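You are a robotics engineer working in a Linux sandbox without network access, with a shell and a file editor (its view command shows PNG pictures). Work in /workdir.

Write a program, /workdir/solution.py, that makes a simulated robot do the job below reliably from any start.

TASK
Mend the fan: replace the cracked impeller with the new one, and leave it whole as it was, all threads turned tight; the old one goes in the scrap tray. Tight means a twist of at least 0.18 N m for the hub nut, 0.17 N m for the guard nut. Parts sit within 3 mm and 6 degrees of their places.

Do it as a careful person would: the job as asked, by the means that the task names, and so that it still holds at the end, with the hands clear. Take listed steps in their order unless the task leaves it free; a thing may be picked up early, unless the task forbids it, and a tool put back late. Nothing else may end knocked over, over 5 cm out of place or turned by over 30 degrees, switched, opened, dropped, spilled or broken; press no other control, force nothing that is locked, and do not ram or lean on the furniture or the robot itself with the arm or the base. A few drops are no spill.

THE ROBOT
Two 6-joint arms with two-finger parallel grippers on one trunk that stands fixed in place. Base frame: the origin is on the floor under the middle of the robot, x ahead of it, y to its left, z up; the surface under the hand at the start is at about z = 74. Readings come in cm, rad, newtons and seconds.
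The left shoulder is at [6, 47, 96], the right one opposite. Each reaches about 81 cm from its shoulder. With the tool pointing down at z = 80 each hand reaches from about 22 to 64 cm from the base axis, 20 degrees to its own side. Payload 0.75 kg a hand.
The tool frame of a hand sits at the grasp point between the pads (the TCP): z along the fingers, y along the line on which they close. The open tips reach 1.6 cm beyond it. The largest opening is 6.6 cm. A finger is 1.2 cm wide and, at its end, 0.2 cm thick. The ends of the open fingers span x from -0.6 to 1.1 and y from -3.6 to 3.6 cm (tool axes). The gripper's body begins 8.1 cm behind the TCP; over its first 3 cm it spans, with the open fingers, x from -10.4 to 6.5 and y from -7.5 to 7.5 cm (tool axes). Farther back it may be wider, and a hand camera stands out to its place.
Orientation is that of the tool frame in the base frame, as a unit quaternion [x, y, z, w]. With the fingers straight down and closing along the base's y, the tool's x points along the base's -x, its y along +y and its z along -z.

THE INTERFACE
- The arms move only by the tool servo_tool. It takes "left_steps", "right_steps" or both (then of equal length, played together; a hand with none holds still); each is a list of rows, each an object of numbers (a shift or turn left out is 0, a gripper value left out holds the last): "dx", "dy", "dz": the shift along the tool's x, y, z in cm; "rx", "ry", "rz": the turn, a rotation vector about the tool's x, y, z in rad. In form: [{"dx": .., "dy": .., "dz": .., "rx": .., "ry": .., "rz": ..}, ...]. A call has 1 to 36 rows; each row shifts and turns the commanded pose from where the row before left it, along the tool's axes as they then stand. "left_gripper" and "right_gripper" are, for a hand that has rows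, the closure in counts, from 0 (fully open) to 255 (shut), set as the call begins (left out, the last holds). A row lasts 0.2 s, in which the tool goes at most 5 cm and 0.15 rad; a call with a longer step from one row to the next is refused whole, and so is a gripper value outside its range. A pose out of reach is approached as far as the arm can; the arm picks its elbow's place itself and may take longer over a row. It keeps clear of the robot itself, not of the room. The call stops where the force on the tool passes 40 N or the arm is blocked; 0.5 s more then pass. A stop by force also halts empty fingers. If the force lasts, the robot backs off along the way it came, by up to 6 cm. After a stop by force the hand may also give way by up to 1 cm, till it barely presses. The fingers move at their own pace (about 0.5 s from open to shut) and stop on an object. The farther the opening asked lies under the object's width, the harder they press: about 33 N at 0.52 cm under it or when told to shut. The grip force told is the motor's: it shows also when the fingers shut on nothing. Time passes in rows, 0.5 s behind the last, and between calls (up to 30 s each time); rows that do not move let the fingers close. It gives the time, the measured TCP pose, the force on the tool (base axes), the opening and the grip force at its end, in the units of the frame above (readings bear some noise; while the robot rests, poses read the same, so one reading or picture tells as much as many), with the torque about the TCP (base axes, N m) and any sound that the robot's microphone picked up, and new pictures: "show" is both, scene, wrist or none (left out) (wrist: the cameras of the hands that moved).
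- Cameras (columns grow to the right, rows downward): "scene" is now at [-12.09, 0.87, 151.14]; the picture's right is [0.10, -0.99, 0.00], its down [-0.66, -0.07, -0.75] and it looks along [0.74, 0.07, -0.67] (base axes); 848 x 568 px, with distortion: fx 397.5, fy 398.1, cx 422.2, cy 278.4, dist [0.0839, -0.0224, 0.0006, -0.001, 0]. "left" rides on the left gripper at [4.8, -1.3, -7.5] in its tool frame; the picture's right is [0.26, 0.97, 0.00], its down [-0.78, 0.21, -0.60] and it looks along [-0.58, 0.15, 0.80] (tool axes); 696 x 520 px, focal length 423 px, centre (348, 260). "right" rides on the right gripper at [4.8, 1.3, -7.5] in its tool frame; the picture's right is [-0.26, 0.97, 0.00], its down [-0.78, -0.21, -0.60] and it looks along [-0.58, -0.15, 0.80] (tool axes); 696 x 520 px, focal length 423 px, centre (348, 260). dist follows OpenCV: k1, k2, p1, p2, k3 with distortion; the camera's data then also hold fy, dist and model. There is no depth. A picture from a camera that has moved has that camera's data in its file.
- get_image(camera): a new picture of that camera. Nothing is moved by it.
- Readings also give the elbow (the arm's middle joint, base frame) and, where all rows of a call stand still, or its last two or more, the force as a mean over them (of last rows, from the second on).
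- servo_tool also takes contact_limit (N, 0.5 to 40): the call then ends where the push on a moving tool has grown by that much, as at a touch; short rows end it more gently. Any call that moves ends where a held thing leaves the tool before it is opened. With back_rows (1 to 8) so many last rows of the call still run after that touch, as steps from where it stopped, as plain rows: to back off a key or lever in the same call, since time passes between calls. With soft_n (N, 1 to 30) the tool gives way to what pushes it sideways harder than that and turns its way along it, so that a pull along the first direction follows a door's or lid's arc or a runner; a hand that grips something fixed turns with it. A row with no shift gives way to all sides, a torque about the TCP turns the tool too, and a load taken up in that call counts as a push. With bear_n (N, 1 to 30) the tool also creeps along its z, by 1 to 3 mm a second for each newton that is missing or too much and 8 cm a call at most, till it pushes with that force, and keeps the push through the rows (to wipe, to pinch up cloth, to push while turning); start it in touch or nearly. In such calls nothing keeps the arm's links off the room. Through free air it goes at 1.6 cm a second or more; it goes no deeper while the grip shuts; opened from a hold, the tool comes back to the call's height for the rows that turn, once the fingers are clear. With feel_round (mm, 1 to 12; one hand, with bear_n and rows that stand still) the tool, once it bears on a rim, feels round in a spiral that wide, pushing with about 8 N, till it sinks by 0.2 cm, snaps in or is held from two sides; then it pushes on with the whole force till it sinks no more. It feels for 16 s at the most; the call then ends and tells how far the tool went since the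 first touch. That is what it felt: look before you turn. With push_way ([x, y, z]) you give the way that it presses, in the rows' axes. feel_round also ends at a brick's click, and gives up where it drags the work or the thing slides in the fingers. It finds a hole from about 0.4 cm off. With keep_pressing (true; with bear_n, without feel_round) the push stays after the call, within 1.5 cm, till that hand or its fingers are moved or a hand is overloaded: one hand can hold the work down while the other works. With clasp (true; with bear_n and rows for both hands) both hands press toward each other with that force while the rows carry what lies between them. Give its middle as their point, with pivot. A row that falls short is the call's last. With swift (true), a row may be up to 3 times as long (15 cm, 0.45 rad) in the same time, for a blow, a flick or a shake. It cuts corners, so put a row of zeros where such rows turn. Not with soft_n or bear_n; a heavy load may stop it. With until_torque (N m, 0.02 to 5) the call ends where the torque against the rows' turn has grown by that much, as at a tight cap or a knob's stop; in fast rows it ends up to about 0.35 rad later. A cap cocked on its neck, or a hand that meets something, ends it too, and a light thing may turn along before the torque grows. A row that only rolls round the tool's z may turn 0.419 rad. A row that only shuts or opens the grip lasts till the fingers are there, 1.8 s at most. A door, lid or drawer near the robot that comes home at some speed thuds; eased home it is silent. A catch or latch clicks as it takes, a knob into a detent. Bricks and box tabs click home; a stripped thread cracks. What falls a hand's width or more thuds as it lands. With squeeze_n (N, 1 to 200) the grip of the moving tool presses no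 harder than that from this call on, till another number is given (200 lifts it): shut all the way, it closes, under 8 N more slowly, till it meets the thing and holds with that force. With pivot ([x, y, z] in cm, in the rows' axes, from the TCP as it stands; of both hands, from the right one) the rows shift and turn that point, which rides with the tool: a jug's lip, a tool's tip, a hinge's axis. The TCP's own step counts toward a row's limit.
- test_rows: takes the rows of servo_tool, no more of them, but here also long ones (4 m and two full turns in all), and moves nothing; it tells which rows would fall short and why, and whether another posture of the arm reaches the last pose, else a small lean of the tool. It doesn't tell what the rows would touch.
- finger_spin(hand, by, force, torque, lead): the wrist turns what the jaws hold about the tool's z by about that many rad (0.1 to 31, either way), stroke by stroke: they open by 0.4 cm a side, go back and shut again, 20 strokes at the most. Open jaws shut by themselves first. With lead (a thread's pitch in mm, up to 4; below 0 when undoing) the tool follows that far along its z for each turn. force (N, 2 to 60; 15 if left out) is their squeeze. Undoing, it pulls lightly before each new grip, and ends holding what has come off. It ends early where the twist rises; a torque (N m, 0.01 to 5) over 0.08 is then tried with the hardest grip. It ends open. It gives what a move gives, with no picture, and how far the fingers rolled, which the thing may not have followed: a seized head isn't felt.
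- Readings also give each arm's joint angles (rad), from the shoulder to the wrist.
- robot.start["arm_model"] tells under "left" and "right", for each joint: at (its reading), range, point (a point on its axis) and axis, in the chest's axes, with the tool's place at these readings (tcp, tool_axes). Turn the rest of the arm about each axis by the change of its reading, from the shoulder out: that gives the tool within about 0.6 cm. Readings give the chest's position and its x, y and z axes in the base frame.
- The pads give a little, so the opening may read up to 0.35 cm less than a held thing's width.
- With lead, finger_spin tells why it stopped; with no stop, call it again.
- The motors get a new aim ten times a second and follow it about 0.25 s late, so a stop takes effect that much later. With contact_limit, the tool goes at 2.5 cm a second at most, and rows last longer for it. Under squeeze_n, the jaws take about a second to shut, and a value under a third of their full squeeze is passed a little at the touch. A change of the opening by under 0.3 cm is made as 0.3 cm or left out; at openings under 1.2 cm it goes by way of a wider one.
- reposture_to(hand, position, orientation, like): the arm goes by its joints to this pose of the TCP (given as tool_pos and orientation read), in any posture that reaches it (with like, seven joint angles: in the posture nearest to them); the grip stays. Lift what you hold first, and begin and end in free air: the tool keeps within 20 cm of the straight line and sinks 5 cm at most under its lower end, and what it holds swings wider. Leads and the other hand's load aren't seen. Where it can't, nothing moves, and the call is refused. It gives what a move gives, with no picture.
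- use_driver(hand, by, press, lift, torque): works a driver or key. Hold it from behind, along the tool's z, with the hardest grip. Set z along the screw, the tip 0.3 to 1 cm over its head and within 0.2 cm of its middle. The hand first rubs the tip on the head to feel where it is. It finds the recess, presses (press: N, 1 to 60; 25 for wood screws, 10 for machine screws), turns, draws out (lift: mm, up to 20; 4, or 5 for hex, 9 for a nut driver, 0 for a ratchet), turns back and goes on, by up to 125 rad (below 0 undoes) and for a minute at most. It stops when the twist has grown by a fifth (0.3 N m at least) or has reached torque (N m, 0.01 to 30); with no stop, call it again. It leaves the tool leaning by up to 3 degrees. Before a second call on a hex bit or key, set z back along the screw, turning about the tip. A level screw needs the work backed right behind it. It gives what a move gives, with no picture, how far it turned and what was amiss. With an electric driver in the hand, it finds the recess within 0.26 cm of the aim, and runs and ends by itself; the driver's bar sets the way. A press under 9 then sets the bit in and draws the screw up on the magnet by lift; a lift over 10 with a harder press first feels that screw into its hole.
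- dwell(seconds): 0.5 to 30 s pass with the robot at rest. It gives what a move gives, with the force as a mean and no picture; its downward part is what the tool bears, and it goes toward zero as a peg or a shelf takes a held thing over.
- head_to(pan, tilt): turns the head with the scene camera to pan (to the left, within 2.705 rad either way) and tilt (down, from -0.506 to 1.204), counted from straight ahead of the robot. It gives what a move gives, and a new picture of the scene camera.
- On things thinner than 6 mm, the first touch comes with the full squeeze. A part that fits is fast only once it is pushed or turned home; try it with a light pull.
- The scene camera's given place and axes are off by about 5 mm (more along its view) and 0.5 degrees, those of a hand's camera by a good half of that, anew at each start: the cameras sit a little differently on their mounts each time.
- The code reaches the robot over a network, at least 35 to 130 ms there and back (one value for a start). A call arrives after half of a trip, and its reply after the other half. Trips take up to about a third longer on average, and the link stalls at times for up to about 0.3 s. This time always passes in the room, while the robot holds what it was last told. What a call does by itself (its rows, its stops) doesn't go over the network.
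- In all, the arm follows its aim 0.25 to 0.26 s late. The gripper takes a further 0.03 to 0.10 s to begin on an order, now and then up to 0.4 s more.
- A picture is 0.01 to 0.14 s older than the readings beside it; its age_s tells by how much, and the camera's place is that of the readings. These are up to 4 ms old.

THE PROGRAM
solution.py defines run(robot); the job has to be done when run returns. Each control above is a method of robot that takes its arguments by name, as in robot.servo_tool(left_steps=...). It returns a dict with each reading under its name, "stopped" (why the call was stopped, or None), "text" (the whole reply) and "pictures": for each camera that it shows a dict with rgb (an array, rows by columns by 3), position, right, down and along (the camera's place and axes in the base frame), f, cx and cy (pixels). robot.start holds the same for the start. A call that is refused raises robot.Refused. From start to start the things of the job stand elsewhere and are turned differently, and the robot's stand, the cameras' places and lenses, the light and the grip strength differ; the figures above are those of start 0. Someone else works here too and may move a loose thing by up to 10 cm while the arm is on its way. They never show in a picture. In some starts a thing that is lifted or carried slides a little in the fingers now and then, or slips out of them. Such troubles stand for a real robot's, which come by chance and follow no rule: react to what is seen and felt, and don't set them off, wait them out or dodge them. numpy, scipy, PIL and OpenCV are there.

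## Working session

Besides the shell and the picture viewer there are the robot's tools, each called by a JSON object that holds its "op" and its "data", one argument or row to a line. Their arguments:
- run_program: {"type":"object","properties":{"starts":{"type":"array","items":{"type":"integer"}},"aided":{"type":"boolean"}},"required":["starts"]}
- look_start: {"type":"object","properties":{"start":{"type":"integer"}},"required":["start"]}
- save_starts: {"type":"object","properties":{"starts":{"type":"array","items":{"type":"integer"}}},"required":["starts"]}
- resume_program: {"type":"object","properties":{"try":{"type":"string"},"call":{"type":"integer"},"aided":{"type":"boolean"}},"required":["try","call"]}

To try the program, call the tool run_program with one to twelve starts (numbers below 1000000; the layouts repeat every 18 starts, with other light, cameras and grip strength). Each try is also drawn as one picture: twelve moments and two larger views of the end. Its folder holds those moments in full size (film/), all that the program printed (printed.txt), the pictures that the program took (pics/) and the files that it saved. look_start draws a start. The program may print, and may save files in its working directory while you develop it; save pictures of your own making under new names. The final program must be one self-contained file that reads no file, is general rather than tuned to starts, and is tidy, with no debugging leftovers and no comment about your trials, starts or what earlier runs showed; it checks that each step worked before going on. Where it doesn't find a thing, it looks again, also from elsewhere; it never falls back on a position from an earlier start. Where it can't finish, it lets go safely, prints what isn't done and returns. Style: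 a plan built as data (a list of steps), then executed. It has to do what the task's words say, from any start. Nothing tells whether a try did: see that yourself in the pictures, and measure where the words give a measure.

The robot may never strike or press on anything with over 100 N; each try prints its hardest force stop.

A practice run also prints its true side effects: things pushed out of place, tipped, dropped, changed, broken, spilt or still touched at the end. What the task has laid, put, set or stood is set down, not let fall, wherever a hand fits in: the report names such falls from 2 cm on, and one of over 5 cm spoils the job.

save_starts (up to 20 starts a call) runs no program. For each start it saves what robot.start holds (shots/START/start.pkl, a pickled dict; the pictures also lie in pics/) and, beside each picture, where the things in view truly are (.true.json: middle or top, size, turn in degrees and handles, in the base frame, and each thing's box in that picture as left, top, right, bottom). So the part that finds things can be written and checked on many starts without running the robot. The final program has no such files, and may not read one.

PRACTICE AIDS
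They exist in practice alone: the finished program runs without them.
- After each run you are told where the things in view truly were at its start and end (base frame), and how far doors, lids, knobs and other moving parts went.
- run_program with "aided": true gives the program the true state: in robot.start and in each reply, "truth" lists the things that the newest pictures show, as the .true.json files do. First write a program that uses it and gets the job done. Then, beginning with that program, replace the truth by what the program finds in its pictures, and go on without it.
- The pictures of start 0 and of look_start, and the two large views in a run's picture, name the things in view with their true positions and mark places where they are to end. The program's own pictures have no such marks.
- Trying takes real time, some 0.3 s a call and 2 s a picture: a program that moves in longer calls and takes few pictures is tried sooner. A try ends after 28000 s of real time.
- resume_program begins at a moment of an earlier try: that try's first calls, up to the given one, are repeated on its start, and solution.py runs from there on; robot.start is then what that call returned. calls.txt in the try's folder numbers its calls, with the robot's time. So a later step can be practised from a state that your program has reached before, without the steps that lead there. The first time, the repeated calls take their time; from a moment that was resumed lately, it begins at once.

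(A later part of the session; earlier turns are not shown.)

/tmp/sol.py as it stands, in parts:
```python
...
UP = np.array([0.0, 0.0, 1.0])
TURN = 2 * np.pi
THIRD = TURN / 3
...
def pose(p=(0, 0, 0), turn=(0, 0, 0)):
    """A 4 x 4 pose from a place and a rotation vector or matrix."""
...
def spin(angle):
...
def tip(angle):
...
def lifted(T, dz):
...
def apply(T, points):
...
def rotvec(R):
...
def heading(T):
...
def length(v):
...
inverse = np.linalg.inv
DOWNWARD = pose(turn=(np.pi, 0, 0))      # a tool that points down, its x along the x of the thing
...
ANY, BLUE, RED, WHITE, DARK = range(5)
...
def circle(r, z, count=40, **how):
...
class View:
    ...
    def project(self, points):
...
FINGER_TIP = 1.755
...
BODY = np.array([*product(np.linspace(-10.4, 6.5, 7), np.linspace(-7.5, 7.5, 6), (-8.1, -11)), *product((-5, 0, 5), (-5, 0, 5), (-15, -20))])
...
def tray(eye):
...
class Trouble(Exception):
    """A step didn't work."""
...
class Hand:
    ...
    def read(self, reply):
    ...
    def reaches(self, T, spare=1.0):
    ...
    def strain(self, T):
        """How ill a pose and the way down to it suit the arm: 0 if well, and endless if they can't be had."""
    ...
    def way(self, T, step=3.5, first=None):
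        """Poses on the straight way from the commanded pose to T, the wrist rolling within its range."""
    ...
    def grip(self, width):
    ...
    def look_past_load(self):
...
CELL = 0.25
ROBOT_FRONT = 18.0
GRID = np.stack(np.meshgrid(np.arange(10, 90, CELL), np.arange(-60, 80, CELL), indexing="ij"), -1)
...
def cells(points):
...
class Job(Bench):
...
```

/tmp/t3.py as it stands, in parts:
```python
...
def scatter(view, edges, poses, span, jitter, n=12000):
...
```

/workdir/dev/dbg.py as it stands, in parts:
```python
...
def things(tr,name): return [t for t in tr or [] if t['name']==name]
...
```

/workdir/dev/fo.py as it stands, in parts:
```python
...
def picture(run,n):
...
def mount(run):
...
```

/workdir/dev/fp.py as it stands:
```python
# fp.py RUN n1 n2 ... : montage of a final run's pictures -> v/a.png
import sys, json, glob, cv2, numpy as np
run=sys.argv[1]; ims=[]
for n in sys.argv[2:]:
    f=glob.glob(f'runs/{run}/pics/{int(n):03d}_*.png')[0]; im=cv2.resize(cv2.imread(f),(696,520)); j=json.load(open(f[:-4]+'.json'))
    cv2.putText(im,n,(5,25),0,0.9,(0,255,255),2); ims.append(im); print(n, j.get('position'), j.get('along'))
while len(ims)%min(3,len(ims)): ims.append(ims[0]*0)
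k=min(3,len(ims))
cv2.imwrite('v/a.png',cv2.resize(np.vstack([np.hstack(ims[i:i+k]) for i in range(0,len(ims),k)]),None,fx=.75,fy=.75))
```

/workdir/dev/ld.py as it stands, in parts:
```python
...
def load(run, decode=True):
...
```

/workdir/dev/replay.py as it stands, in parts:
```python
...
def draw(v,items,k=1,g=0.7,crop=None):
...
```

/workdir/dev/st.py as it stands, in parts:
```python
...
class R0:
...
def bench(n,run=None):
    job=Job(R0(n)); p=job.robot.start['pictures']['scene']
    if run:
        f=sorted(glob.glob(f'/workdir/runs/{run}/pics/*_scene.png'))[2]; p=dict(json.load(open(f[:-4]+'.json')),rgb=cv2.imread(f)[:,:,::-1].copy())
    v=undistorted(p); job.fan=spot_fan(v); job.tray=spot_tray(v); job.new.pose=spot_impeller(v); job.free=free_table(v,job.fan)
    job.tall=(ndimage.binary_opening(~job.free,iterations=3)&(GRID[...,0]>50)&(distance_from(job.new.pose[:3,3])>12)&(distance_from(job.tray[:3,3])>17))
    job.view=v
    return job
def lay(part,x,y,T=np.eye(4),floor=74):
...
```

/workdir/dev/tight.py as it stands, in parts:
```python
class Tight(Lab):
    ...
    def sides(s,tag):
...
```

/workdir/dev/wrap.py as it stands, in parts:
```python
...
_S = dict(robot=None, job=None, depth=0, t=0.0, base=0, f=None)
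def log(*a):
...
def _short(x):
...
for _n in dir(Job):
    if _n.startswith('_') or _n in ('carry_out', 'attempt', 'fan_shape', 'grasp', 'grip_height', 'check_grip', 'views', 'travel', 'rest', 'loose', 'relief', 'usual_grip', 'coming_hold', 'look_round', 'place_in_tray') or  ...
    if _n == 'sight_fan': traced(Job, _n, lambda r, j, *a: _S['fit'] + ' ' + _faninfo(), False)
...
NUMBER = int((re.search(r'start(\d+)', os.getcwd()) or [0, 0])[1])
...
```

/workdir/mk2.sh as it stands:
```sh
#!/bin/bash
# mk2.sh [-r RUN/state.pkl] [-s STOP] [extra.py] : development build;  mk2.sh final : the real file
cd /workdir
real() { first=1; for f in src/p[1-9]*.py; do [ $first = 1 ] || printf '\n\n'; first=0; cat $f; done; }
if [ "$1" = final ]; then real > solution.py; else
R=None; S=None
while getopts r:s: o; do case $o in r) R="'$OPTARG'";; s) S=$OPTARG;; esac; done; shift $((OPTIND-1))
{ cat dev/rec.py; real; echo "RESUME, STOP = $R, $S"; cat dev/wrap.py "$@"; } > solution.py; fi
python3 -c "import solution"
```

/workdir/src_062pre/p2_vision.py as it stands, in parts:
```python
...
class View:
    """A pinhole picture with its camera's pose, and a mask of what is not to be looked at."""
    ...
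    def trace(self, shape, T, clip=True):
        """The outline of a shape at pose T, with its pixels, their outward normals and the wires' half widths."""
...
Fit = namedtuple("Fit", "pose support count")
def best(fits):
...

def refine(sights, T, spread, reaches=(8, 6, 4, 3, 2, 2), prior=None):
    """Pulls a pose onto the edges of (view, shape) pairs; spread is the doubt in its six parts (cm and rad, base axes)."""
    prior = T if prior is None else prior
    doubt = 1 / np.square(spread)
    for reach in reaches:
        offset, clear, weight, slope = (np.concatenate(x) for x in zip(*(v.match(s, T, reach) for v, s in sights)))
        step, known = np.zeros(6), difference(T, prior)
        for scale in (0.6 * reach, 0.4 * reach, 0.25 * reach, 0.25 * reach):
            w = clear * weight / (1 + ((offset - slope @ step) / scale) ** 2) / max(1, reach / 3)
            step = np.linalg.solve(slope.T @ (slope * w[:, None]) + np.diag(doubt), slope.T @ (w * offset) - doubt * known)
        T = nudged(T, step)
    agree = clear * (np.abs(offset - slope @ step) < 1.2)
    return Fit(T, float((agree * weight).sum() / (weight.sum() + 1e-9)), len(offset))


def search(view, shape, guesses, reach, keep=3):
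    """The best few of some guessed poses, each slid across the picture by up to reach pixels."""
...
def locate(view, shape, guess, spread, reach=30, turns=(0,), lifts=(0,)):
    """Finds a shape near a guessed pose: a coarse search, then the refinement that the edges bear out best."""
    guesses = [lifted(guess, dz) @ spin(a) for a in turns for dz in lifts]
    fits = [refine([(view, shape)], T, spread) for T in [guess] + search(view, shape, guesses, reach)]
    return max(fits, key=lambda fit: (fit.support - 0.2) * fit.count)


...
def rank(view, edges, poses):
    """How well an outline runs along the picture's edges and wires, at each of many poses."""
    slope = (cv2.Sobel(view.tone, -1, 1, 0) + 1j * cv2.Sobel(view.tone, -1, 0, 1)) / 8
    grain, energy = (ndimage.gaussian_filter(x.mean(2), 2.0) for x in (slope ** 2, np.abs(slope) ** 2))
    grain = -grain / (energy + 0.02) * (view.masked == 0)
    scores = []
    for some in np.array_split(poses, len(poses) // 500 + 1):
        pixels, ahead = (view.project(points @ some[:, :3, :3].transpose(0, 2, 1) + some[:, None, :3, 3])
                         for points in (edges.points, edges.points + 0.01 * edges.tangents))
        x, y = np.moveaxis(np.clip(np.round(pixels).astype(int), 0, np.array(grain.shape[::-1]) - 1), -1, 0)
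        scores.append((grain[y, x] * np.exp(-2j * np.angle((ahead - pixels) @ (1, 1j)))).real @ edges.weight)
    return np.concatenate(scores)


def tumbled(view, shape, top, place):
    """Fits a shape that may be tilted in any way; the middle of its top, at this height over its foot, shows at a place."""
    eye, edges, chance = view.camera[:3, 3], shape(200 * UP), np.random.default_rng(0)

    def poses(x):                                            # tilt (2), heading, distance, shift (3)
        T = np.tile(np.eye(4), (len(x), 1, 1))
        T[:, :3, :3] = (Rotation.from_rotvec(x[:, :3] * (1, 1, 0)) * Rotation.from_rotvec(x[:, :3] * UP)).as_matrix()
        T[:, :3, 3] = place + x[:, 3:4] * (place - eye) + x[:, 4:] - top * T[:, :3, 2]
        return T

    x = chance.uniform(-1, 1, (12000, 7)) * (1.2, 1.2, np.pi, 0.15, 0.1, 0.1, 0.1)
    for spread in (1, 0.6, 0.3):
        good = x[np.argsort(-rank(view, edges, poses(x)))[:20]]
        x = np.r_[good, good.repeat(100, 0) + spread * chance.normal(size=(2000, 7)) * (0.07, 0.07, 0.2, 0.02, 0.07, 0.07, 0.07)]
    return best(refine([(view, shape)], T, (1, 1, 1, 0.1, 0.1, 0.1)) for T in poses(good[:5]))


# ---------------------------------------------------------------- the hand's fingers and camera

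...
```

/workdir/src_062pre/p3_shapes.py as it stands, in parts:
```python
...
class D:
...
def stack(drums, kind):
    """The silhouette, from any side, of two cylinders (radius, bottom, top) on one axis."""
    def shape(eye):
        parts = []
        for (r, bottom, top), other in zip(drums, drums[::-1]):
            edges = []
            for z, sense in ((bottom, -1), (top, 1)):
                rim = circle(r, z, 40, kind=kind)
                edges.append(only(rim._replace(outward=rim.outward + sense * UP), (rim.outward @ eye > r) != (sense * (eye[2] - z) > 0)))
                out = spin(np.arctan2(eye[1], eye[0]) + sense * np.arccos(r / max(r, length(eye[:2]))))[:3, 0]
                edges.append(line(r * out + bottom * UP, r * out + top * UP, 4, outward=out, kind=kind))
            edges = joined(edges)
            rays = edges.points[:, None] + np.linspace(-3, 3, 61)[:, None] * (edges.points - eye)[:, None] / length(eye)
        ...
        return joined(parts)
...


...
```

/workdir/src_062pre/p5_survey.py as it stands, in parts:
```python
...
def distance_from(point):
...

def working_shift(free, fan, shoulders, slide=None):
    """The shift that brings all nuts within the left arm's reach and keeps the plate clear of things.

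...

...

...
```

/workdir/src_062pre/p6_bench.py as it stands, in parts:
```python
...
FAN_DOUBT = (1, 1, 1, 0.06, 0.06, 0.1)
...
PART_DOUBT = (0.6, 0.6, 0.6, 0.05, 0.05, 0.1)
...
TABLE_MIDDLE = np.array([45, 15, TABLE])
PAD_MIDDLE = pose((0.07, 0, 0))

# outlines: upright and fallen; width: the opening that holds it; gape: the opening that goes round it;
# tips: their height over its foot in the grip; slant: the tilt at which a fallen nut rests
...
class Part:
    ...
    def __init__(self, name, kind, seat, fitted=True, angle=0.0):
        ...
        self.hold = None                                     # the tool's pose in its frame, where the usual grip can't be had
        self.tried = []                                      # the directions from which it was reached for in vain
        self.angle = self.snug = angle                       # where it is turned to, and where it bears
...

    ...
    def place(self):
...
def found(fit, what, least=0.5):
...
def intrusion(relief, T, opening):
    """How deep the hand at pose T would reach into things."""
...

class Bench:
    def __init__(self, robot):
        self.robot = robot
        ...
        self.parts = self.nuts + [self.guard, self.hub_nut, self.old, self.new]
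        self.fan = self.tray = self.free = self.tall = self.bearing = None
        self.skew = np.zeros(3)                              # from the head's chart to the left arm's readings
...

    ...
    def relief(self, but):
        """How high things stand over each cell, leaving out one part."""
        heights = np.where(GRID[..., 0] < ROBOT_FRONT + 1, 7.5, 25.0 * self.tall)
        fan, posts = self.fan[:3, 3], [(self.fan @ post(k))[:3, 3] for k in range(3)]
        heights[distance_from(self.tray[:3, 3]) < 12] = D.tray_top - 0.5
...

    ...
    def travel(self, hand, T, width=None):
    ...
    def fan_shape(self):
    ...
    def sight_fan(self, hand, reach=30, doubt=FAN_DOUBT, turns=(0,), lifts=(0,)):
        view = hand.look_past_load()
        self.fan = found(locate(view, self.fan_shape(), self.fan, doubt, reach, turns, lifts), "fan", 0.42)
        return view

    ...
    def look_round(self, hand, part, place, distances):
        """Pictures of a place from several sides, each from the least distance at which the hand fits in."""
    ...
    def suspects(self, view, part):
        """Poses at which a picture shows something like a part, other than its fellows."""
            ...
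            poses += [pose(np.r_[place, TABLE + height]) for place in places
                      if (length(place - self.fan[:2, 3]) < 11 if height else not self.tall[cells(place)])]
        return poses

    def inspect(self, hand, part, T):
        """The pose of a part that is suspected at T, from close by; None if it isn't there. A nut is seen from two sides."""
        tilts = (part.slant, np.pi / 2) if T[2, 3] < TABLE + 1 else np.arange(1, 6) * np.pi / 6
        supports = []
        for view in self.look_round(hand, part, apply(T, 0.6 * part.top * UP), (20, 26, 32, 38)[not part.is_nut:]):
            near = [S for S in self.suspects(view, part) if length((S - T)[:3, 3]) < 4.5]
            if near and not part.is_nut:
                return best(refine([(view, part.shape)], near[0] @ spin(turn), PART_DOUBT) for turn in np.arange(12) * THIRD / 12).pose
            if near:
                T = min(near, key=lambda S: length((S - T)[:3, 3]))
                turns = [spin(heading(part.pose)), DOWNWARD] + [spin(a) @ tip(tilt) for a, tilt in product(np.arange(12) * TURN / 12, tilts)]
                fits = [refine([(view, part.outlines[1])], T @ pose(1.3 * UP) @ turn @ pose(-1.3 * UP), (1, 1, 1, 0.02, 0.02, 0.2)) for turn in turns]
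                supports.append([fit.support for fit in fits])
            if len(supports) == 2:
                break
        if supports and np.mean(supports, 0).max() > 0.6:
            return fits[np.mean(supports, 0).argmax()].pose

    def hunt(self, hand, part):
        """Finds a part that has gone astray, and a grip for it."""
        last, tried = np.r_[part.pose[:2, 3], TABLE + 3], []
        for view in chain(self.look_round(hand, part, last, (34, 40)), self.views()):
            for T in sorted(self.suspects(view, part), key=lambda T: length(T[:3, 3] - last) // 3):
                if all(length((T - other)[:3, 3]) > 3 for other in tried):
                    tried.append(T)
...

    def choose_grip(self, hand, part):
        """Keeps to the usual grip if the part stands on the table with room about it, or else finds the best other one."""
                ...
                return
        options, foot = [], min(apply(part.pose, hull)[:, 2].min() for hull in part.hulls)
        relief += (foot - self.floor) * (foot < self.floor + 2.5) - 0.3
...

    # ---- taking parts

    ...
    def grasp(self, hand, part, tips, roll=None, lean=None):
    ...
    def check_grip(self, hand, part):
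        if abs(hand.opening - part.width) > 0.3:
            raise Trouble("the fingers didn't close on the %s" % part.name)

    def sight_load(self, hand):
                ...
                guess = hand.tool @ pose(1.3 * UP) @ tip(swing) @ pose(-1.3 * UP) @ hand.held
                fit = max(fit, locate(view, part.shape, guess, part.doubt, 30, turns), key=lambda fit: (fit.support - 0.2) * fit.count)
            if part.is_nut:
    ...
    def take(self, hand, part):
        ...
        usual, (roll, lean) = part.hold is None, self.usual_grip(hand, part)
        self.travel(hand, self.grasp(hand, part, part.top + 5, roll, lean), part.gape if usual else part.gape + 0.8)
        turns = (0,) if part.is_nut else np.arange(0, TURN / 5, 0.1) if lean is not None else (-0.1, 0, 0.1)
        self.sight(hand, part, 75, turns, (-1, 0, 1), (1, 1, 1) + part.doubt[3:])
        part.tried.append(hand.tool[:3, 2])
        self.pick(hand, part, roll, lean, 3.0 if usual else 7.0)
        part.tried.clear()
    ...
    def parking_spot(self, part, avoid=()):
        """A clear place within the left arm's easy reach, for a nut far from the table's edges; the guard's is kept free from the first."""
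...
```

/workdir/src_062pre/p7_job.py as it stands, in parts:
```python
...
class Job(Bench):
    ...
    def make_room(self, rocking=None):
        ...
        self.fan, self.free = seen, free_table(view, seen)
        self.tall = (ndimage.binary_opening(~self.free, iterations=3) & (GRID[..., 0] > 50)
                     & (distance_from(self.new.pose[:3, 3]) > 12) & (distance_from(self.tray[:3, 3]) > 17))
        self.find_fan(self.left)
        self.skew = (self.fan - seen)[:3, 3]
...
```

```bash
cd /workdir && python3 - <<'E'
import re
def sub(f,a,b):
    s=open(f).read(); assert s.count(a)==1,(f,a,s.count(a)); open(f,'w').write(s.replace(a,b))
f='src/p2_vision.py'
sub(f,'''def refine(sights''','''def fullest(fits):
    """The fit that explains most of a picture."""
    return max(fits, key=lambda fit: (fit.support - 0.2) * fit.count)


def refine(sights''')
sub(f,'''    fits = [refine([(view, shape)], T, spread) for T in [guess] + search(view, shape, guesses, reach)]
    return max(fits, key=lambda fit: (fit.support - 0.2) * fit.count)
''','''    return fullest(refine([(view, shape)], T, spread) for T in [guess] + search(view, shape, guesses, reach))
''')
s=open(f).read(); a=s.index('def tumbled'); b=s.index('# ---------------------------------------------------------------- the hand')
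s=s[:a]+'''def scatter(view, edges, poses, span, jitter):
    """The best few poses of a search by chance; poses makes them from rows of numbers, which lie within a span."""
    chance = np.random.default_rng(0)
    x = chance.uniform(-1, 1, (12000, len(span))) * span
    for spread in (1, 0.6, 0.3):
        good = x[np.argsort(-rank(view, edges, poses(x)))[:20]]
        x = np.r_[good, good.repeat(100, 0) + spread * chance.normal(size=(2000, len(span))) * jitter]
    return poses(good[:5])


def askew(view, shape, guess, spread):
    """Fits a shape that is about where it was guessed, though the camera may be turned from where it is read."""
    eye = view.camera[:3, 3]

    def poses(x):                                            # turn about the camera (3), shift (3)
        T = np.tile(np.eye(4), (len(x), 1, 1))
        T[:, :3, :3] = Rotation.from_rotvec(x[:, :3]).as_matrix()
        T[:, :3, 3] = eye + x[:, 3:] - T[:, :3, :3] @ eye
        return T @ guess

    starts = scatter(view, shape(apply(inverse(guess), eye)), poses, (0.15, 0.15, 0.15, 0.7, 0.7, 1.5), (0.012, 0.012, 0.02, 0.1, 0.1, 0.3))
    return fullest(refine([(view, shape)], T, spread) for T in starts)


def tumbled(view, shape, top, place):
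    """Fits a shape that may be tilted in any way; the middle of its top, at this height over its foot, shows at a place."""
    def poses(x):                                            # tilt (2), heading, distance, shift (3)
        T = np.tile(np.eye(4), (len(x), 1, 1))
        T[:, :3, :3] = (Rotation.from_rotvec(x[:, :3] * (1, 1, 0)) * Rotation.from_rotvec(x[:, :3] * UP)).as_matrix()
        T[:, :3, 3] = place + x[:, 3:4] * (place - view.camera[:3, 3]) + x[:, 4:] - top * T[:, :3, 2]
        return T

    starts = scatter(view, shape(200 * UP), poses, (1.2, 1.2, np.pi, 0.15, 0.1, 0.1, 0.1), (0.07, 0.07, 0.2, 0.02, 0.07, 0.07, 0.07))
    return best(refine([(view, shape)], T, (1, 1, 1, 0.1, 0.1, 0.1)) for T in starts)


'''+s[b:]
open(f,'w').write(s)
f='src/p6_bench.py'
sub(f,'''        view = hand.look_past_load()
        self.fan = found(locate(view, self.fan_shape(), self.fan, doubt, reach, turns, lifts), "fan", 0.42)
''','''        """Looks at the fan; a wide reach is for a new posture, in which the arm errs in a new way."""
        view, shape = hand.look_past_load(), self.fan_shape()
        fit = locate(view, shape, self.fan, doubt, reach, turns, lifts)
        if reach > 30 or (fit.support < 0.5 and doubt is FAN_DOUBT):
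            fit = fullest([fit, askew(view, shape, self.fan, doubt)])
        self.fan = found(fit, "fan", 0.42)
''')
sub(f,'''fit = max(fit, locate(view, part.shape, guess, part.doubt, 30, turns), key=lambda fit: (fit.support - 0.2) * fit.count)''','''fit = fullest([fit, locate(view, part.shape, guess, part.doubt, 30, turns)])''')
E
cat > /tmp/t4.py <<'E'
exec(open('/workdir/dev/st.py').read())
import time
job=Job(R0(0)); D_=pickle.load(open('/tmp/sf.pkl','rb')); rows=[]; t=time.time()
for i,d in enumerate(D_):
    for p,f,(a,s) in zip(job.parts,d['fitted'],d['slacks']): p.fitted,p.angle,p.snug=f,a,s
    v=View(dict(rgb=d['rgb'],f=d['f'],cx=348,cy=260),d['camera']); v.masked=d['masked']; s=job.fan_shape(); f0=Fit(*d['fit']); T0=f0.pose
    f=fullest([f0,askew(v,s,d['guess'],FAN_DOUBT)]); pts=apply(inverse(T0),v.trace(s,T0)[0].points)
    e=np.linalg.norm(apply(f.pose,pts)-apply(T0,pts),axis=1).mean()
    tilt=lambda T:np.degrees(np.arccos(T[2,2]))
    if e>.1: print(i,d['run'][4:],''.join(str(int(x)) for x in d['fitted']),'%.2f/%d -> %.2f/%d e %.2f tilt %.1f -> %.1f z %.1f -> %.1f'%(f0.support,f0.count,f.support,f.count,e,tilt(T0),tilt(f.pose),T0[2,3],f.pose[2,3]))
print((time.time()-t)/len(D_))
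E
python3 /tmp/t4.py
```

```text
66 start43 0000010 0.69/192 -> 0.76/194 e 0.41 tilt 5.6 -> 2.5 z 74.7 -> 74.2
79 start44 0011110 0.46/159 -> 0.56/162 e 0.51 tilt 2.8 -> 5.0 z 74.3 -> 73.7
151 start53 0011110 0.31/152 -> 0.56/143 e 0.63 tilt 2.6 -> 4.8 z 73.7 -> 74.5
159 start53 1101101 0.51/170 -> 0.69/161 e 0.19 tilt 3.9 -> 4.4 z 74.3 -> 74.6
1.3175065972831812
```

```bash
cd /workdir && grep -n "askew\|fullest" src/*.py | cut -c1-110 && python3 - <<'E'
def sub(f,a,b):
    s=open(f).read(); assert s.count(a)==1,(f,a,s.count(a)); open(f,'w').write(s.replace(a,b))
f='src/p6_bench.py'
sub(f,'''        heights = np.where(GRID[..., 0] < ROBOT_FRONT + 1, 7.5, 25.0 * self.tall)
''','''        leaning = np.minimum(LEAFLET_SLOPE * CELL * np.cumsum(self.tall, 0), 26) * self.tall
        heights = np.where(GRID[..., 0] < ROBOT_FRONT + 1, 7.5, leaning)
''')
sub(f,'''PAD_MIDDLE = pose((0.07, 0, 0))
''','''PAD_MIDDLE = pose((0.07, 0, 0))
LEAFLET_SLOPE = 1.6                                          # what stands at the back of the table leans away
''')
sub(f,'''class Bench:
''','''def headroom(relief, T):
    """How far the gripper's body at pose T stays over things."""
    points = apply(T, BODY)
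    return (points[:, 2] - relief[cells(points)]).min()


class Bench:
''')
s=open(f).read(); a=s.index("        options, foot = [], min("); b=s.index("    # ---- taking parts")
s=s[:a]+'''        foot = min(apply(part.pose, hull)[:, 2].min() for hull in part.hulls)
        relief += (foot - self.floor) * (foot < self.floor + 1.5) - 0.3
        for twists in ((0,), (-1, -0.5, 0.5, 1, np.pi / 2))[:1 + part.is_nut]:
            for _, hold in sorted(self.grips(part, relief, twists), key=lambda option: option[0]):
                if hand.strain(part.pose @ hold) < 0.5 and hand.reaches(part.pose @ hold @ pose(-6 * UP)):
                    part.hold = hold
                    return
        raise Trouble("the %s lies where it can't be got at" % part.name)

    def grips(self, part, relief, twists):
        """The holds that have room, each with its drawback; with a twist the pads meet a nut aslant."""
        for bearing, lean, twist in product(np.arange(24) * TURN / 24, np.arange(-27, 28) / 10 if part.is_nut else np.arange(-6, 7) / 10, twists):
            T = part.pose @ pose((part.tips + 0.5) * UP) @ spin(bearing) @ DOWNWARD @ tip(lean)
            if T[2, 2] > -0.6:
                continue
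            T = T @ spin(twist) @ pose((0.55 - FINGER_TIP) * UP) @ PAD_MIDDLE
            depth, room = intrusion(relief, T, part.gape + 0.8), min(headroom(relief, T @ pose(-back * UP)) for back in (0, 6))
            if depth < 2.5 and room > 1.3:
                crooked = 2 * max(abs(lean) - 0.8, 0) + 0.2 * (lean > 0) + 2 * (lean > 0.75) if part.is_nut else 1.1 * abs(lean)
                futile = sum(length(rotvec(inverse(other) @ T)) < 0.4 for other in part.tried)
                yield (np.arccos(min(1, -T[2, 2])) + 3 * depth + 0.3 * max(3 - room, 0) + crooked + abs(twist) + 1.5 * futile,
                       inverse(part.pose) @ T)

'''+s[b:]
open(f,'w').write(s)
sub(f,'''        self.travel(hand, self.grasp(hand, part, part.top + 5, roll, lean), part.gape if usual else part.gape + 0.8)
''','''        part.tried.append(self.grasp(hand, part, part.top + 5, roll, lean))
        self.travel(hand, part.tried[-1], part.gape if usual else part.gape + 0.8)
''')
sub(f,'''        part.tried.append(hand.tool[:3, 2])
''','')
sub(f,"# the directions from which it was reached for in vain","# the tool's poses from which it was reached for in vain")
E
cat > /tmp/t5.py <<'E'
exec(open('/workdir/dev/st.py').read())
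import time
rng=np.random.default_rng(0); t=time.time(); n=0; pts=[]
for s in (9,10,1,4):
    job=bench(s); h=job.left
    job.fan=pose((35,10,74))@spin(heading(job.fan)); job.new.fitted=True; job.old.fitted=False; job.old.pose=lifted(job.tray,.4)
    for p in job.nuts[1:]: p.fitted=False; p.pose=pose((0,0,0))
    job.nuts[0].fitted=False; job.nuts[0].pose=pose((0,0,0))
    for p in job.nuts[1:]: p.pose=job.parking_spot(p)
    nut=job.nuts[0]; res=[]
    for i in range(45):
        x,y=rng.uniform(28,70),rng.uniform(5,65); tilt=rng.choice([1.19,1.62,np.pi,0],p=[.4,.35,.15,.1])
        if job.relief(nut)[cells((x,y))]>job.floor+.1 or not job.free[cells((x,y))]: continue
        lay(nut,x,y,spin(rng.uniform(0,6.28))@tip(tilt)); n+=1
        try:
            job.choose_grip(h,nut); k=0 if nut.hold is None or abs(nut.hold[2,1])<.01 else 1
        except Trouble: k=2
        res.append(k)
        if k: print('tw' if k==1 else 'NONE','%.0f,%.0f t%.1f reach %.0f fan %.0f'%(x,y,tilt,np.hypot(x-6,y-47),np.hypot(x-35,y-10)),end='; ')
    print('\n',s,np.bincount(res,minlength=3))
print((time.time()-t)/n)
E
python3 /tmp/t2.py 2>&1 | sed -n '1,5p;15,19p'; python3 /tmp/t5.py
```

```text
src/p2_vision.py:146:def fullest(fits):
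src/p2_vision.py:196:    return fullest(refine([(view, shape)], T, spread) for T in [guess] + search(view, sha
src/p2_vision.py:239:def askew(view, shape, guess, spread):
src/p2_vision.py:250:    return fullest(refine([(view, shape)], T, spread) for T in starts)
src/p6_bench.py:167:            fit = fullest([fit, askew(view, shape, self.fan, doubt)])
src/p6_bench.py:340:                fit = fullest([fit, locate(view, part.shape, guess, part.doubt, 30, turns)
[52.05 32.12 74.02] [-0.52 -0.85 -0.01]
grip [[ 0.57  0.74  0.36]
 [ 0.82 -0.5  -0.26]
 [-0.01  0.44 -0.9 ]
 [51.27 30.28 75.11]] joints [ 0.51  0.91  1.25 -0.41  1.26 -1.48]
29 [51.35 27.62 90.25] [-0.01  0.44 -0.9 ] [ 0.55  0.72  1.06 -0.38  1.62 -1.59] intr 0.0 body xmax 61.4 zmin 91.8
30 [51.35 27.62 87.  ] [-0.01  0.44 -0.9 ] [ 0.55  0.76  1.11 -0.38  1.54 -1.56] intr 0.0 body xmax 61.4 zmin 88.6
31 [51.35 27.62 83.75] [-0.01  0.44 -0.9 ] [ 0.55  0.8   1.14 -0.38  1.47 -1.53] intr 0.0 body xmax 61.4 zmin 85.3
32 [51.35 27.62 80.5 ] [-0.01  0.44 -0.9 ] [ 0.55  0.85  1.16 -0.38  1.41 -1.5 ] intr 0.0 body xmax 61.4 zmin 82.1
tall front [(0, array([59.])), (4, array([59.])), (8, array([56.5])), (12, array([52.75])), (16, array([53.25])), (20, array([59.75])), (24, array([59.25])), (28, array([59.5])), (32, array([59.25])), (36, array([59.5])), (40, array([67.5]))]
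NONE 46,7 t1.2 reach 57 fan 11; 
 9 [31  0  1]
NONE 44,9 t1.6 reach 54 fan 9; NONE 44,9 t1.6 reach 54 fan 9; 
 10 [42  0  2]
NONE 44,15 t3.1 reach 50 fan 10; 
 1 [38  0  1]
tw 56,10 t1.6 reach 62 fan 21; 
 4 [31  1  0]
0.3338225682576497
```

```bash
cd /workdir && python3 - <<'E'
f='src/p6_bench.py'
s=open(f).read(); a=s.index("    def inspect("); b=s.index("    def hunt(")
s=s[:a]+'''    def inspect(self, hand, part, T):
        """The pose of a part that is suspected at T, from close by; None if it isn't there.

        A nut is seen from two sides. It has a few ways of resting by itself, and may lean on something at any other tilt.
        """
        supports = []
        for view in self.look_round(hand, part, apply(T, 0.6 * part.top * UP), (20, 26, 32, 38)[not part.is_nut:]):
            near = [S for S in self.suspects(view, part) if length((S - T)[:3, 3]) < 4.5]
            if near and not part.is_nut:
                return best(refine([(view, part.shape)], near[0] @ spin(turn), PART_DOUBT) for turn in np.arange(12) * THIRD / 12).pose
            if near:
                T = min(near, key=lambda S: length((S - T)[:3, 3]))
                turns = [(spin(heading(part.pose)), 0.02), (DOWNWARD, 0.02)] + [
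                    (spin(k * TURN / 12) @ tip(tilt), doubt) for k in range(12)
                    for tilt, doubt in ((part.slant, 0.02), (np.pi / 2, 0.02), (0.6, 0.12), (2.1, 0.12), (2.6, 0.12))]
                fits = [refine([(view, part.outlines[1])], T @ pose(1.3 * UP) @ turn @ pose(-1.3 * UP), (1, 1, 1, doubt, doubt, 0.2))
                        for turn, doubt in turns]
                supports.append([fit.support - doubt for fit, (_, doubt) in zip(fits, turns)])
            if len(supports) == 2:
                break
        if supports and np.mean(supports, 0).max() > 0.55:
            return fits[np.mean(supports, 0).argmax()].pose

'''+s[b:]
open(f,'w').write(s)
E
cat > /tmp/t6.py <<'E'
exec(open('/workdir/dev/st.py').read())
import time
ims=[]
for n,ns,xy,which in ((45,(913,915),(52,31.6),'hub'),(118,(855,),(69,22.7),'nut'),(118,(853,855),(69,22.7),'nut')):
    run='061_start%d'%n; M=mount(run); job=bench(n,run); h=job.left; h.mount=M
    job.fan=pose((34,9,74))@spin(heading(job.fan)); job.new.fitted=True; job.old.fitted=False; job.old.pose=lifted(job.tray,.4)
    for p in job.nuts: lay(p,0,0)
    nut=job.hub_nut if which=='hub' else job.nuts[0]; lay(nut,*xy); vs=[view(run,k,M,6.6) for k in ns]
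    job.look_round=lambda *a:iter(vs); job.tall0=job.tall
    print('suspects',[[S[:3,3] for S in job.suspects(v,nut)] for v in vs],job.tall[cells(xy)])
    t=time.time(); T=job.inspect(h,nut,pose((*xy,74))); print(n,None if T is None else (apply(T,1.3*UP),T[:3,2]),time.time()-t)
    if T is None: continue
    nut.pose=T; job.choose_grip(h,nut); G=nut.pose@nut.hold; print(' grip z',G[:3,2],'x',G[:3,0],'lean rel',nut.hold[:3,2],'depth',intrusion(job.relief(nut),G,4))
    v=vs[-1]; u=v.project(T[:3,3]).astype(int); ims.append(draw(v,[(nut.outlines[1],T)],4,crop=(u[1]-50,u[1]+50,u[0]-50,u[0]+50)))
v=view(run,872,M,4.0); nut.hold=np.eye(4); f=locate(v,nut.shape,T,(1,1,1,.05,.05,.1),75,(0,),(-1,0,1)); print(f.support,apply(f.pose,1.3*UP),f.pose[:3,2])
u=v.project(f.pose[:3,3]).astype(int); ims.append(draw(v,[(nut.outlines[1],f.pose)],2,crop=(u[1]-130,u[1]+70,u[0]-100,u[0]+100)))
cv2.imwrite('v/a.png',np.hstack([cv2.resize(i,(400,400)) for i in ims]))
E
python3 /tmp/t6.py
```

```text
suspects [[array([51.95, 31.21, 74.  ])], [array([51.29, 30.12, 74.  ])]] False
45 (array([51.37, 31.02, 74.01]), array([-0.52, -0.85, -0.01])) 1.3172717094421387
 grip z [ 0.19  0.32 -0.93] x [0.49 0.79 0.37] lean rel [ 0.93 -0.   -0.36] depth 0.575261020976086
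suspects [[array([69.01, 22.91, 74.  ])]] False
118 (array([70.51, 21.54, 72.25]), array([-0.01, -0.  ,  1.  ])) 0.655266284942627
 grip z [ 0.42 -0.24 -0.87] x [-0.76  0.44 -0.48] lean rel [ 0.42 -0.24 -0.88] depth 3.281487320558057
suspects [[array([68.86, 23.11, 74.  ])], [array([69.01, 22.91, 74.  ])]] False
118 (array([70.51, 21.54, 72.25]), array([-0.01, -0.  ,  1.  ])) 1.2853779792785645
 grip z [ 0.42 -0.24 -0.87] x [-0.76  0.44 -0.48] lean rel [ 0.42 -0.24 -0.88] depth 3.281487320558057
0.41222478013138036 [81.35 26.97 72.76] [0.03 0.04 1.  ]
```

View /workdir/v/a.png

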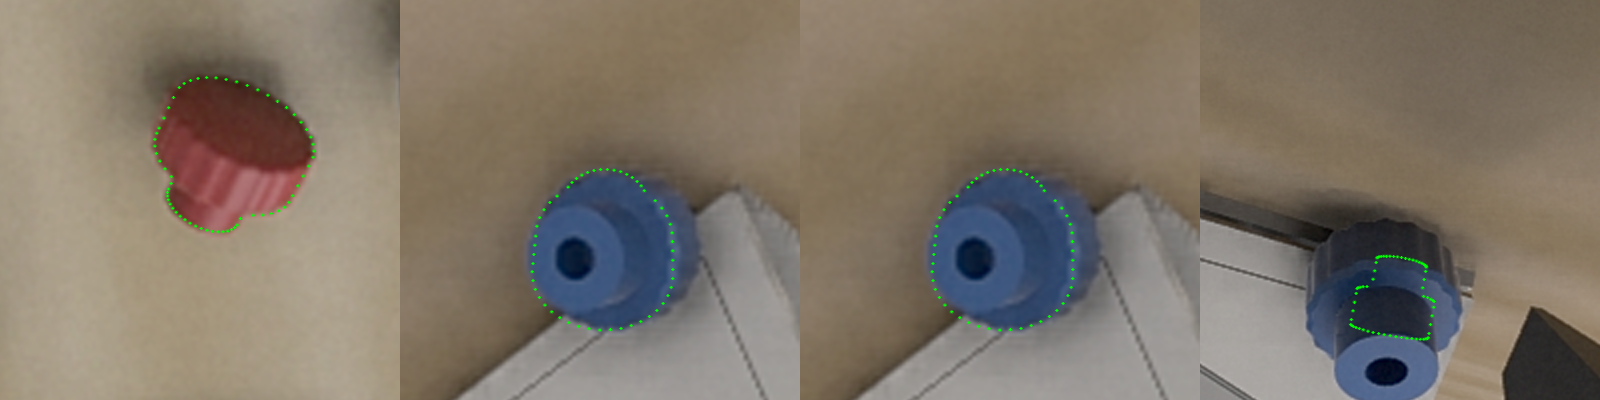

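```bash
cd /workdir && cat > /tmp/t7.py <<'E'
exec(open('/workdir/dev/st.py').read())
run='061_start118'; M=mount(run); v=view(run,855,M,6.6); T=pose((69.01,22.91,74))
turns=[(np.eye(4),.02),(DOWNWARD,.02)]+[(spin(k*TURN/12)@tip(t),d) for k in range(12) for t,d in ((1.19,.02),(np.pi/2,.02),(.6,.12),(2.1,.12),(2.6,.12))]
fits=[refine([(v,fallen_guard_nut)],T@pose(1.3*UP)@t@pose(-1.3*UP),(1,1,1,d,d,.2)) for t,d in turns]
ims=[]
for i in list(np.argsort([-f.support for f in fits])[:7])+[1]:
    f=fits[i]; print(i,'%.2f'%f.support,f.count,apply(f.pose,1.3*UP),f.pose[:3,2]); u=v.project(apply(T,1.3*UP)).astype(int)
    ims.append(draw(v,[(fallen_guard_nut,f.pose)],4,crop=(u[1]-40,u[1]+40,u[0]-40,u[0]+40)))
ins=v.insides[u[1]-40:u[1]+40,u[0]-40:u[0]+40,0]
ims[-1]=cv2.cvtColor(cv2.resize(cv2.normalize(ins,None,0,255,cv2.NORM_MINMAX).astype(np.uint8),(320,320)),cv2.COLOR_GRAY2BGR)
cv2.imwrite('v/a.png',np.vstack([np.hstack(ims[:4]),np.hstack(ims[4:])]))
E
python3 /tmp/t7.py
```

```text
15 1.00 54 [69.63 22.39 74.02] [ 0.6   0.17 -0.79]
11 1.00 52 [69.4  22.57 74.42] [ 0.55  0.08 -0.83]
10 1.00 52 [69.48 22.51 74.28] [ 0.63  0.09 -0.77]
55 1.00 52 [69.42 22.75 74.42] [ 0.33 -0.74 -0.59]
6 1.00 51 [69.35 22.6  74.51] [ 0.56  0.06 -0.82]
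5 1.00 50 [69.38 22.58 74.44] [ 0.66  0.02 -0.75]
39 1.00 50 [69.6  22.65 74.12] [-0.53 -0.14  0.83]
1 0.45 55 [70.01 22.2  73.56] [ 0.01 -0.   -1.  ]
```

View /workdir/v/a.png

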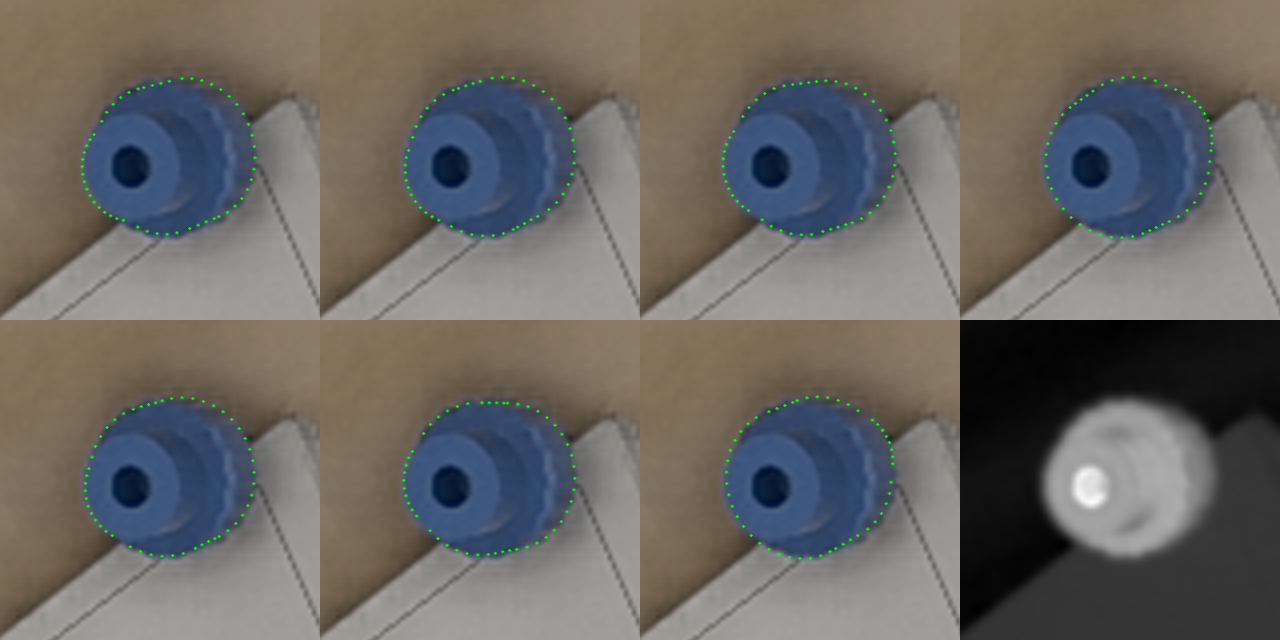

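```bash
cd /workdir && python3 - <<'E'
def sub(f,a,b):
    s=open(f).read(); assert s.count(a)==1,(f,a,s.count(a)); open(f,'w').write(s.replace(a,b))
f='src/p3_shapes.py'
sub(f,'''    """The silhouette, from any side, of two cylinders (radius, bottom, top) on one axis."""
    def shape(eye):
        parts = []
''','''    """The silhouette, from any side, of two cylinders (radius, bottom, top) on one axis, and the bore in their foot."""
    def shape(eye):
        parts = [circle(D.stud_r, 0, 12, kind=DARK)] if eye[2] < -0.4 * length(eye) else []
''')
f='src/p6_bench.py'
sub(f,'''        supports = []
        for view in self.look_round(hand, part, apply(T''','''        scores = []
        for view in self.look_round(hand, part, apply(T''')
sub(f,'''                supports.append([fit.support - doubt for fit, (_, doubt) in zip(fits, turns)])
            if len(supports) == 2:
                break
        if supports and np.mean(supports, 0).max() > 0.55:
            return fits[np.mean(supports, 0).argmax()].pose
''','''                scores.append([(fit.support - 0.5) * fit.count - 40 * doubt - 2 * length(apply(fit.pose - T, 1.3 * UP))
                               for fit, (_, doubt) in zip(fits, turns)])
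            if len(scores) == 2:
                break
        if scores and np.mean(scores, 0).max() > 2:
            return fits[np.mean(scores, 0).argmax()].pose
''')
E
python3 /tmp/t6.py
```

```text
suspects [[array([51.95, 31.21, 74.  ])], [array([51.29, 30.12, 74.  ])]] False
45 (array([51.37, 31.02, 74.01]), array([-0.52, -0.85, -0.01])) 1.5595734119415283
 grip z [ 0.19  0.32 -0.93] x [0.49 0.79 0.37] lean rel [ 0.93 -0.   -0.36] depth 0.575261020976086
suspects [[array([69.01, 22.91, 74.  ])]] False
118 (array([69.34, 22.61, 74.51]), array([ 0.59,  0.05, -0.8 ])) 0.76761794090271
 grip z [ 0.33 -0.29 -0.9 ] x [-0.69 -0.73 -0.02] lean rel [ 0.41 -0.11  0.9 ] depth 1.3216079455454661
suspects [[array([68.86, 23.11, 74.  ])], [array([69.01, 22.91, 74.  ])]] False
118 (array([69.34, 22.61, 74.51]), array([ 0.59,  0.05, -0.8 ])) 1.5628118515014648
 grip z [ 0.33 -0.29 -0.9 ] x [-0.69 -0.73 -0.02] lean rel [ 0.41 -0.11  0.9 ] depth 1.3216079455454661
0.8721963489589356 [69.85 22.65 75.37] [ 0.61  0.01 -0.79]
```

View /workdir/v/a.png

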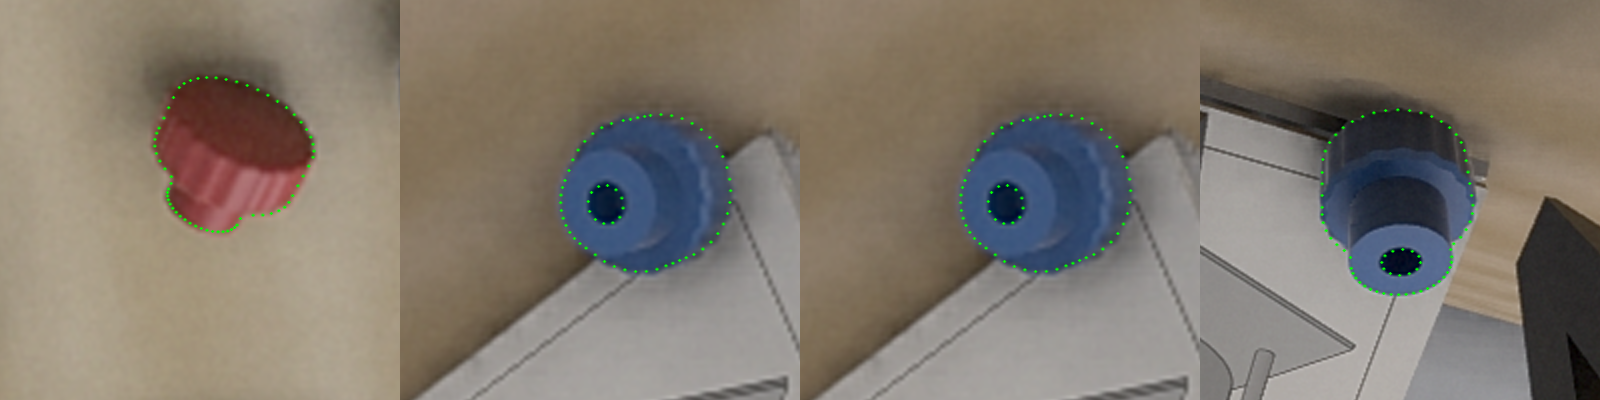

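```bash
cd /workdir && python3 - <<'E'
def sub(f,a,b):
    s=open(f).read(); assert s.count(a)==1,(f,a,s.count(a)); open(f,'w').write(s.replace(a,b))
f='src/p6_bench.py'
sub(f,'''        leaning = np.minimum(LEAFLET_SLOPE * CELL * np.cumsum(self.tall, 0), 26) * self.tall
        heights = np.where(GRID[..., 0] < ROBOT_FRONT + 1, 7.5, leaning)
''','''        heights = np.where(GRID[..., 0] < ROBOT_FRONT + 1, 7.5, self.backdrop)
''')
sub(f,'''LEAFLET_SLOPE = 1.6                                          # what stands at the back of the table leans away
''','')
sub(f,"self.free = self.tall = self.bearing","self.free = self.backdrop = self.bearing")
sub(f,"if height else not self.tall[cells(place)])]","if height else self.backdrop[cells(place)] < 4)]")
sub(f,'''        if abs(hand.opening - part.width) > 0.3:
''','''        if abs(hand.opening - part.width) > (0.9 if part.is_nut and part.hold is not None else 0.3):
''')
f='src/p7_job.py'
sub(f,'''        self.tall = (ndimage.binary_opening(~self.free, iterations=3) & (GRID[..., 0] > 50)
                     & (distance_from(self.new.pose[:3, 3]) > 12) & (distance_from(self.tray[:3, 3]) > 17))
''','''        self.backdrop = backdrop(self.free | (distance_from(self.new.pose[:3, 3]) < 12) | (distance_from(self.tray[:3, 3]) < 17))
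''')
sub('src/p5_survey.py','''def working_shift(''','''def backdrop(free):
    """The heights of what stands at the back of the table, taken to lean away as the leaflet does."""
    taken = ndimage.binary_opening(~free, iterations=3) & (GRID[..., 0] > 50)
    return np.minimum(1.6 * CELL * np.cumsum(taken, 0), 26) * taken


def working_shift(''')
sub('dev/st.py','''job.tall=(ndimage.binary_opening(~job.free,iterations=3)&(GRID[...,0]>50)&(distance_from(job.new.pose[:3,3])>12)&(distance_from(job.tray[:3,3])>17))''','''job.backdrop=backdrop(job.free|(distance_from(job.new.pose[:3,3])<12)|(distance_from(job.tray[:3,3])<17))''')
E
sed -i "s/'look_round', 'place_in_tray')/'look_round', 'place_in_tray', 'grips')/" dev/wrap.py
grep -n "tall" src/*.py; cat > dev/xd.py <<'E'


# ---- development only: lets parts fall on purpose, to practise the recovery
_rng = np.random.default_rng(NUMBER); _travel = Hand.travel
_DROPS = [(NUMBER % 3, 'hover'), (NUMBER % 3, 'start_thread'), (4, ('hover', 'start_thread')[NUMBER % 2]),
          ((3, 'hover'), (6, 'bring'), (3, 'bring'), (5, 'scrap_impeller'))[NUMBER % 4]]
def _dropping(hand, T, height, width=None):
    job, part, f, callers = _S['job'], hand.load, sys._getframe(1), []
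    while f and len(callers) < 2:
        if f.f_code.co_name not in ('wrapped', 'travel'): callers.append(f.f_code.co_name)
        f = f.f_back
    key = part and (job.parts.index(part), callers[0])
    if key in _DROPS and part.hold is None:
        _DROPS.remove(key); ends = sorted([hand.tool[:3, 3], T[:3, 3]], key=lambda p: -length((p - job.fan[:3, 3])[:2]))
        for share in np.linspace(_rng.uniform(0.1, 0.7), 0, 10):
            p = ends[0] + share * (ends[1] - ends[0])
            if length((p - job.fan[:3, 3])[:2]) > (16 if part.is_nut else 20): break
        a = _rng.uniform(0, TURN); lean = (0.3 if part.is_nut else 0.1) * np.array([np.cos(a), np.sin(a), 0])
        _travel(hand, pose(np.r_[p[:2], height], pose(turn=lean)[:3, :3] @ hand.aim[:3, :3]), height)
        hand.load = None; hand.grip(part.width + 0.6); part.pose, part.astray = hand.tool @ hand.held, True; hand.grip(0)
        log('DROP', _short(part), hand.tool[:3, 3]); raise Trouble('DROP %s' % _short(part))
    return _travel(hand, T, height, width)
Hand.travel = _dropping
E
python3 dev/mock.py 0 3 2>&1 | tail; ./mk2.sh dev/xd.py; df -h /workdir | tail -1; du -sh runs
```

```text
src/p7_job.py:164:        """Turns a gripped nut to an angle in small steps, unless it stalls or the twist passes a limit; gives the greatest twist of late."""
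src/p7_job.py:166:        twists, stalled = [0.0], 0
src/p7_job.py:167:        while sense * (goal - nut.angle) > DEGREE and twists[-1] < limit and stalled < 9:
src/p7_job.py:179:            stalled = stalled + 1 if twists[-1] > 0.2 and not moves else 0
hub nut tight: 0.37 N m
guard nuts tight: 0.30 N m at 13 degrees past the seat, 0.30 N m at 13 degrees past the seat, 0.30 N m at 13 degrees past the seat
Traceback (most recent call last):
  File "/workdir/dev/mock.py", line 70, in <module>
    for s in sys.argv[1:]: go(int(s))
                           ~~^^^^^^^^
  File "/workdir/dev/mock.py", line 67, in go
    print('start',start,'t %.0f calls %d cpu %.0f'%(robot.t,robot.n,time.process_time()-t),'tall %.0f'%(job.tall.sum()/16),[tuple(p.pose[:2,3].round()) for p in job.parts[5:6]])
                                                                                                        ^^^^^^^^
AttributeError: 'Job' object has no attribute 'tall'
/dev/vda        252G   18G   64G  23% /
16G	runs
```

```bash
cd /workdir && sed -i "s/job.tall.sum()/(job.backdrop>0).sum()/" dev/mock.py && python3 dev/mock.py 3 2>&1 | tail -3; cp -r src src_062; ./mk2.sh dev/xd.py
```

```text
hub nut tight: 0.37 N m
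guard nuts tight: 0.30 N m at 13 degrees past the seat, 0.30 N m at 13 degrees past the seat, 0.30 N m at 13 degrees past the seat
start 3 t 1293 calls 954 cpu 64 tall 3038 [(np.float64(39.0), np.float64(-18.0))]
```

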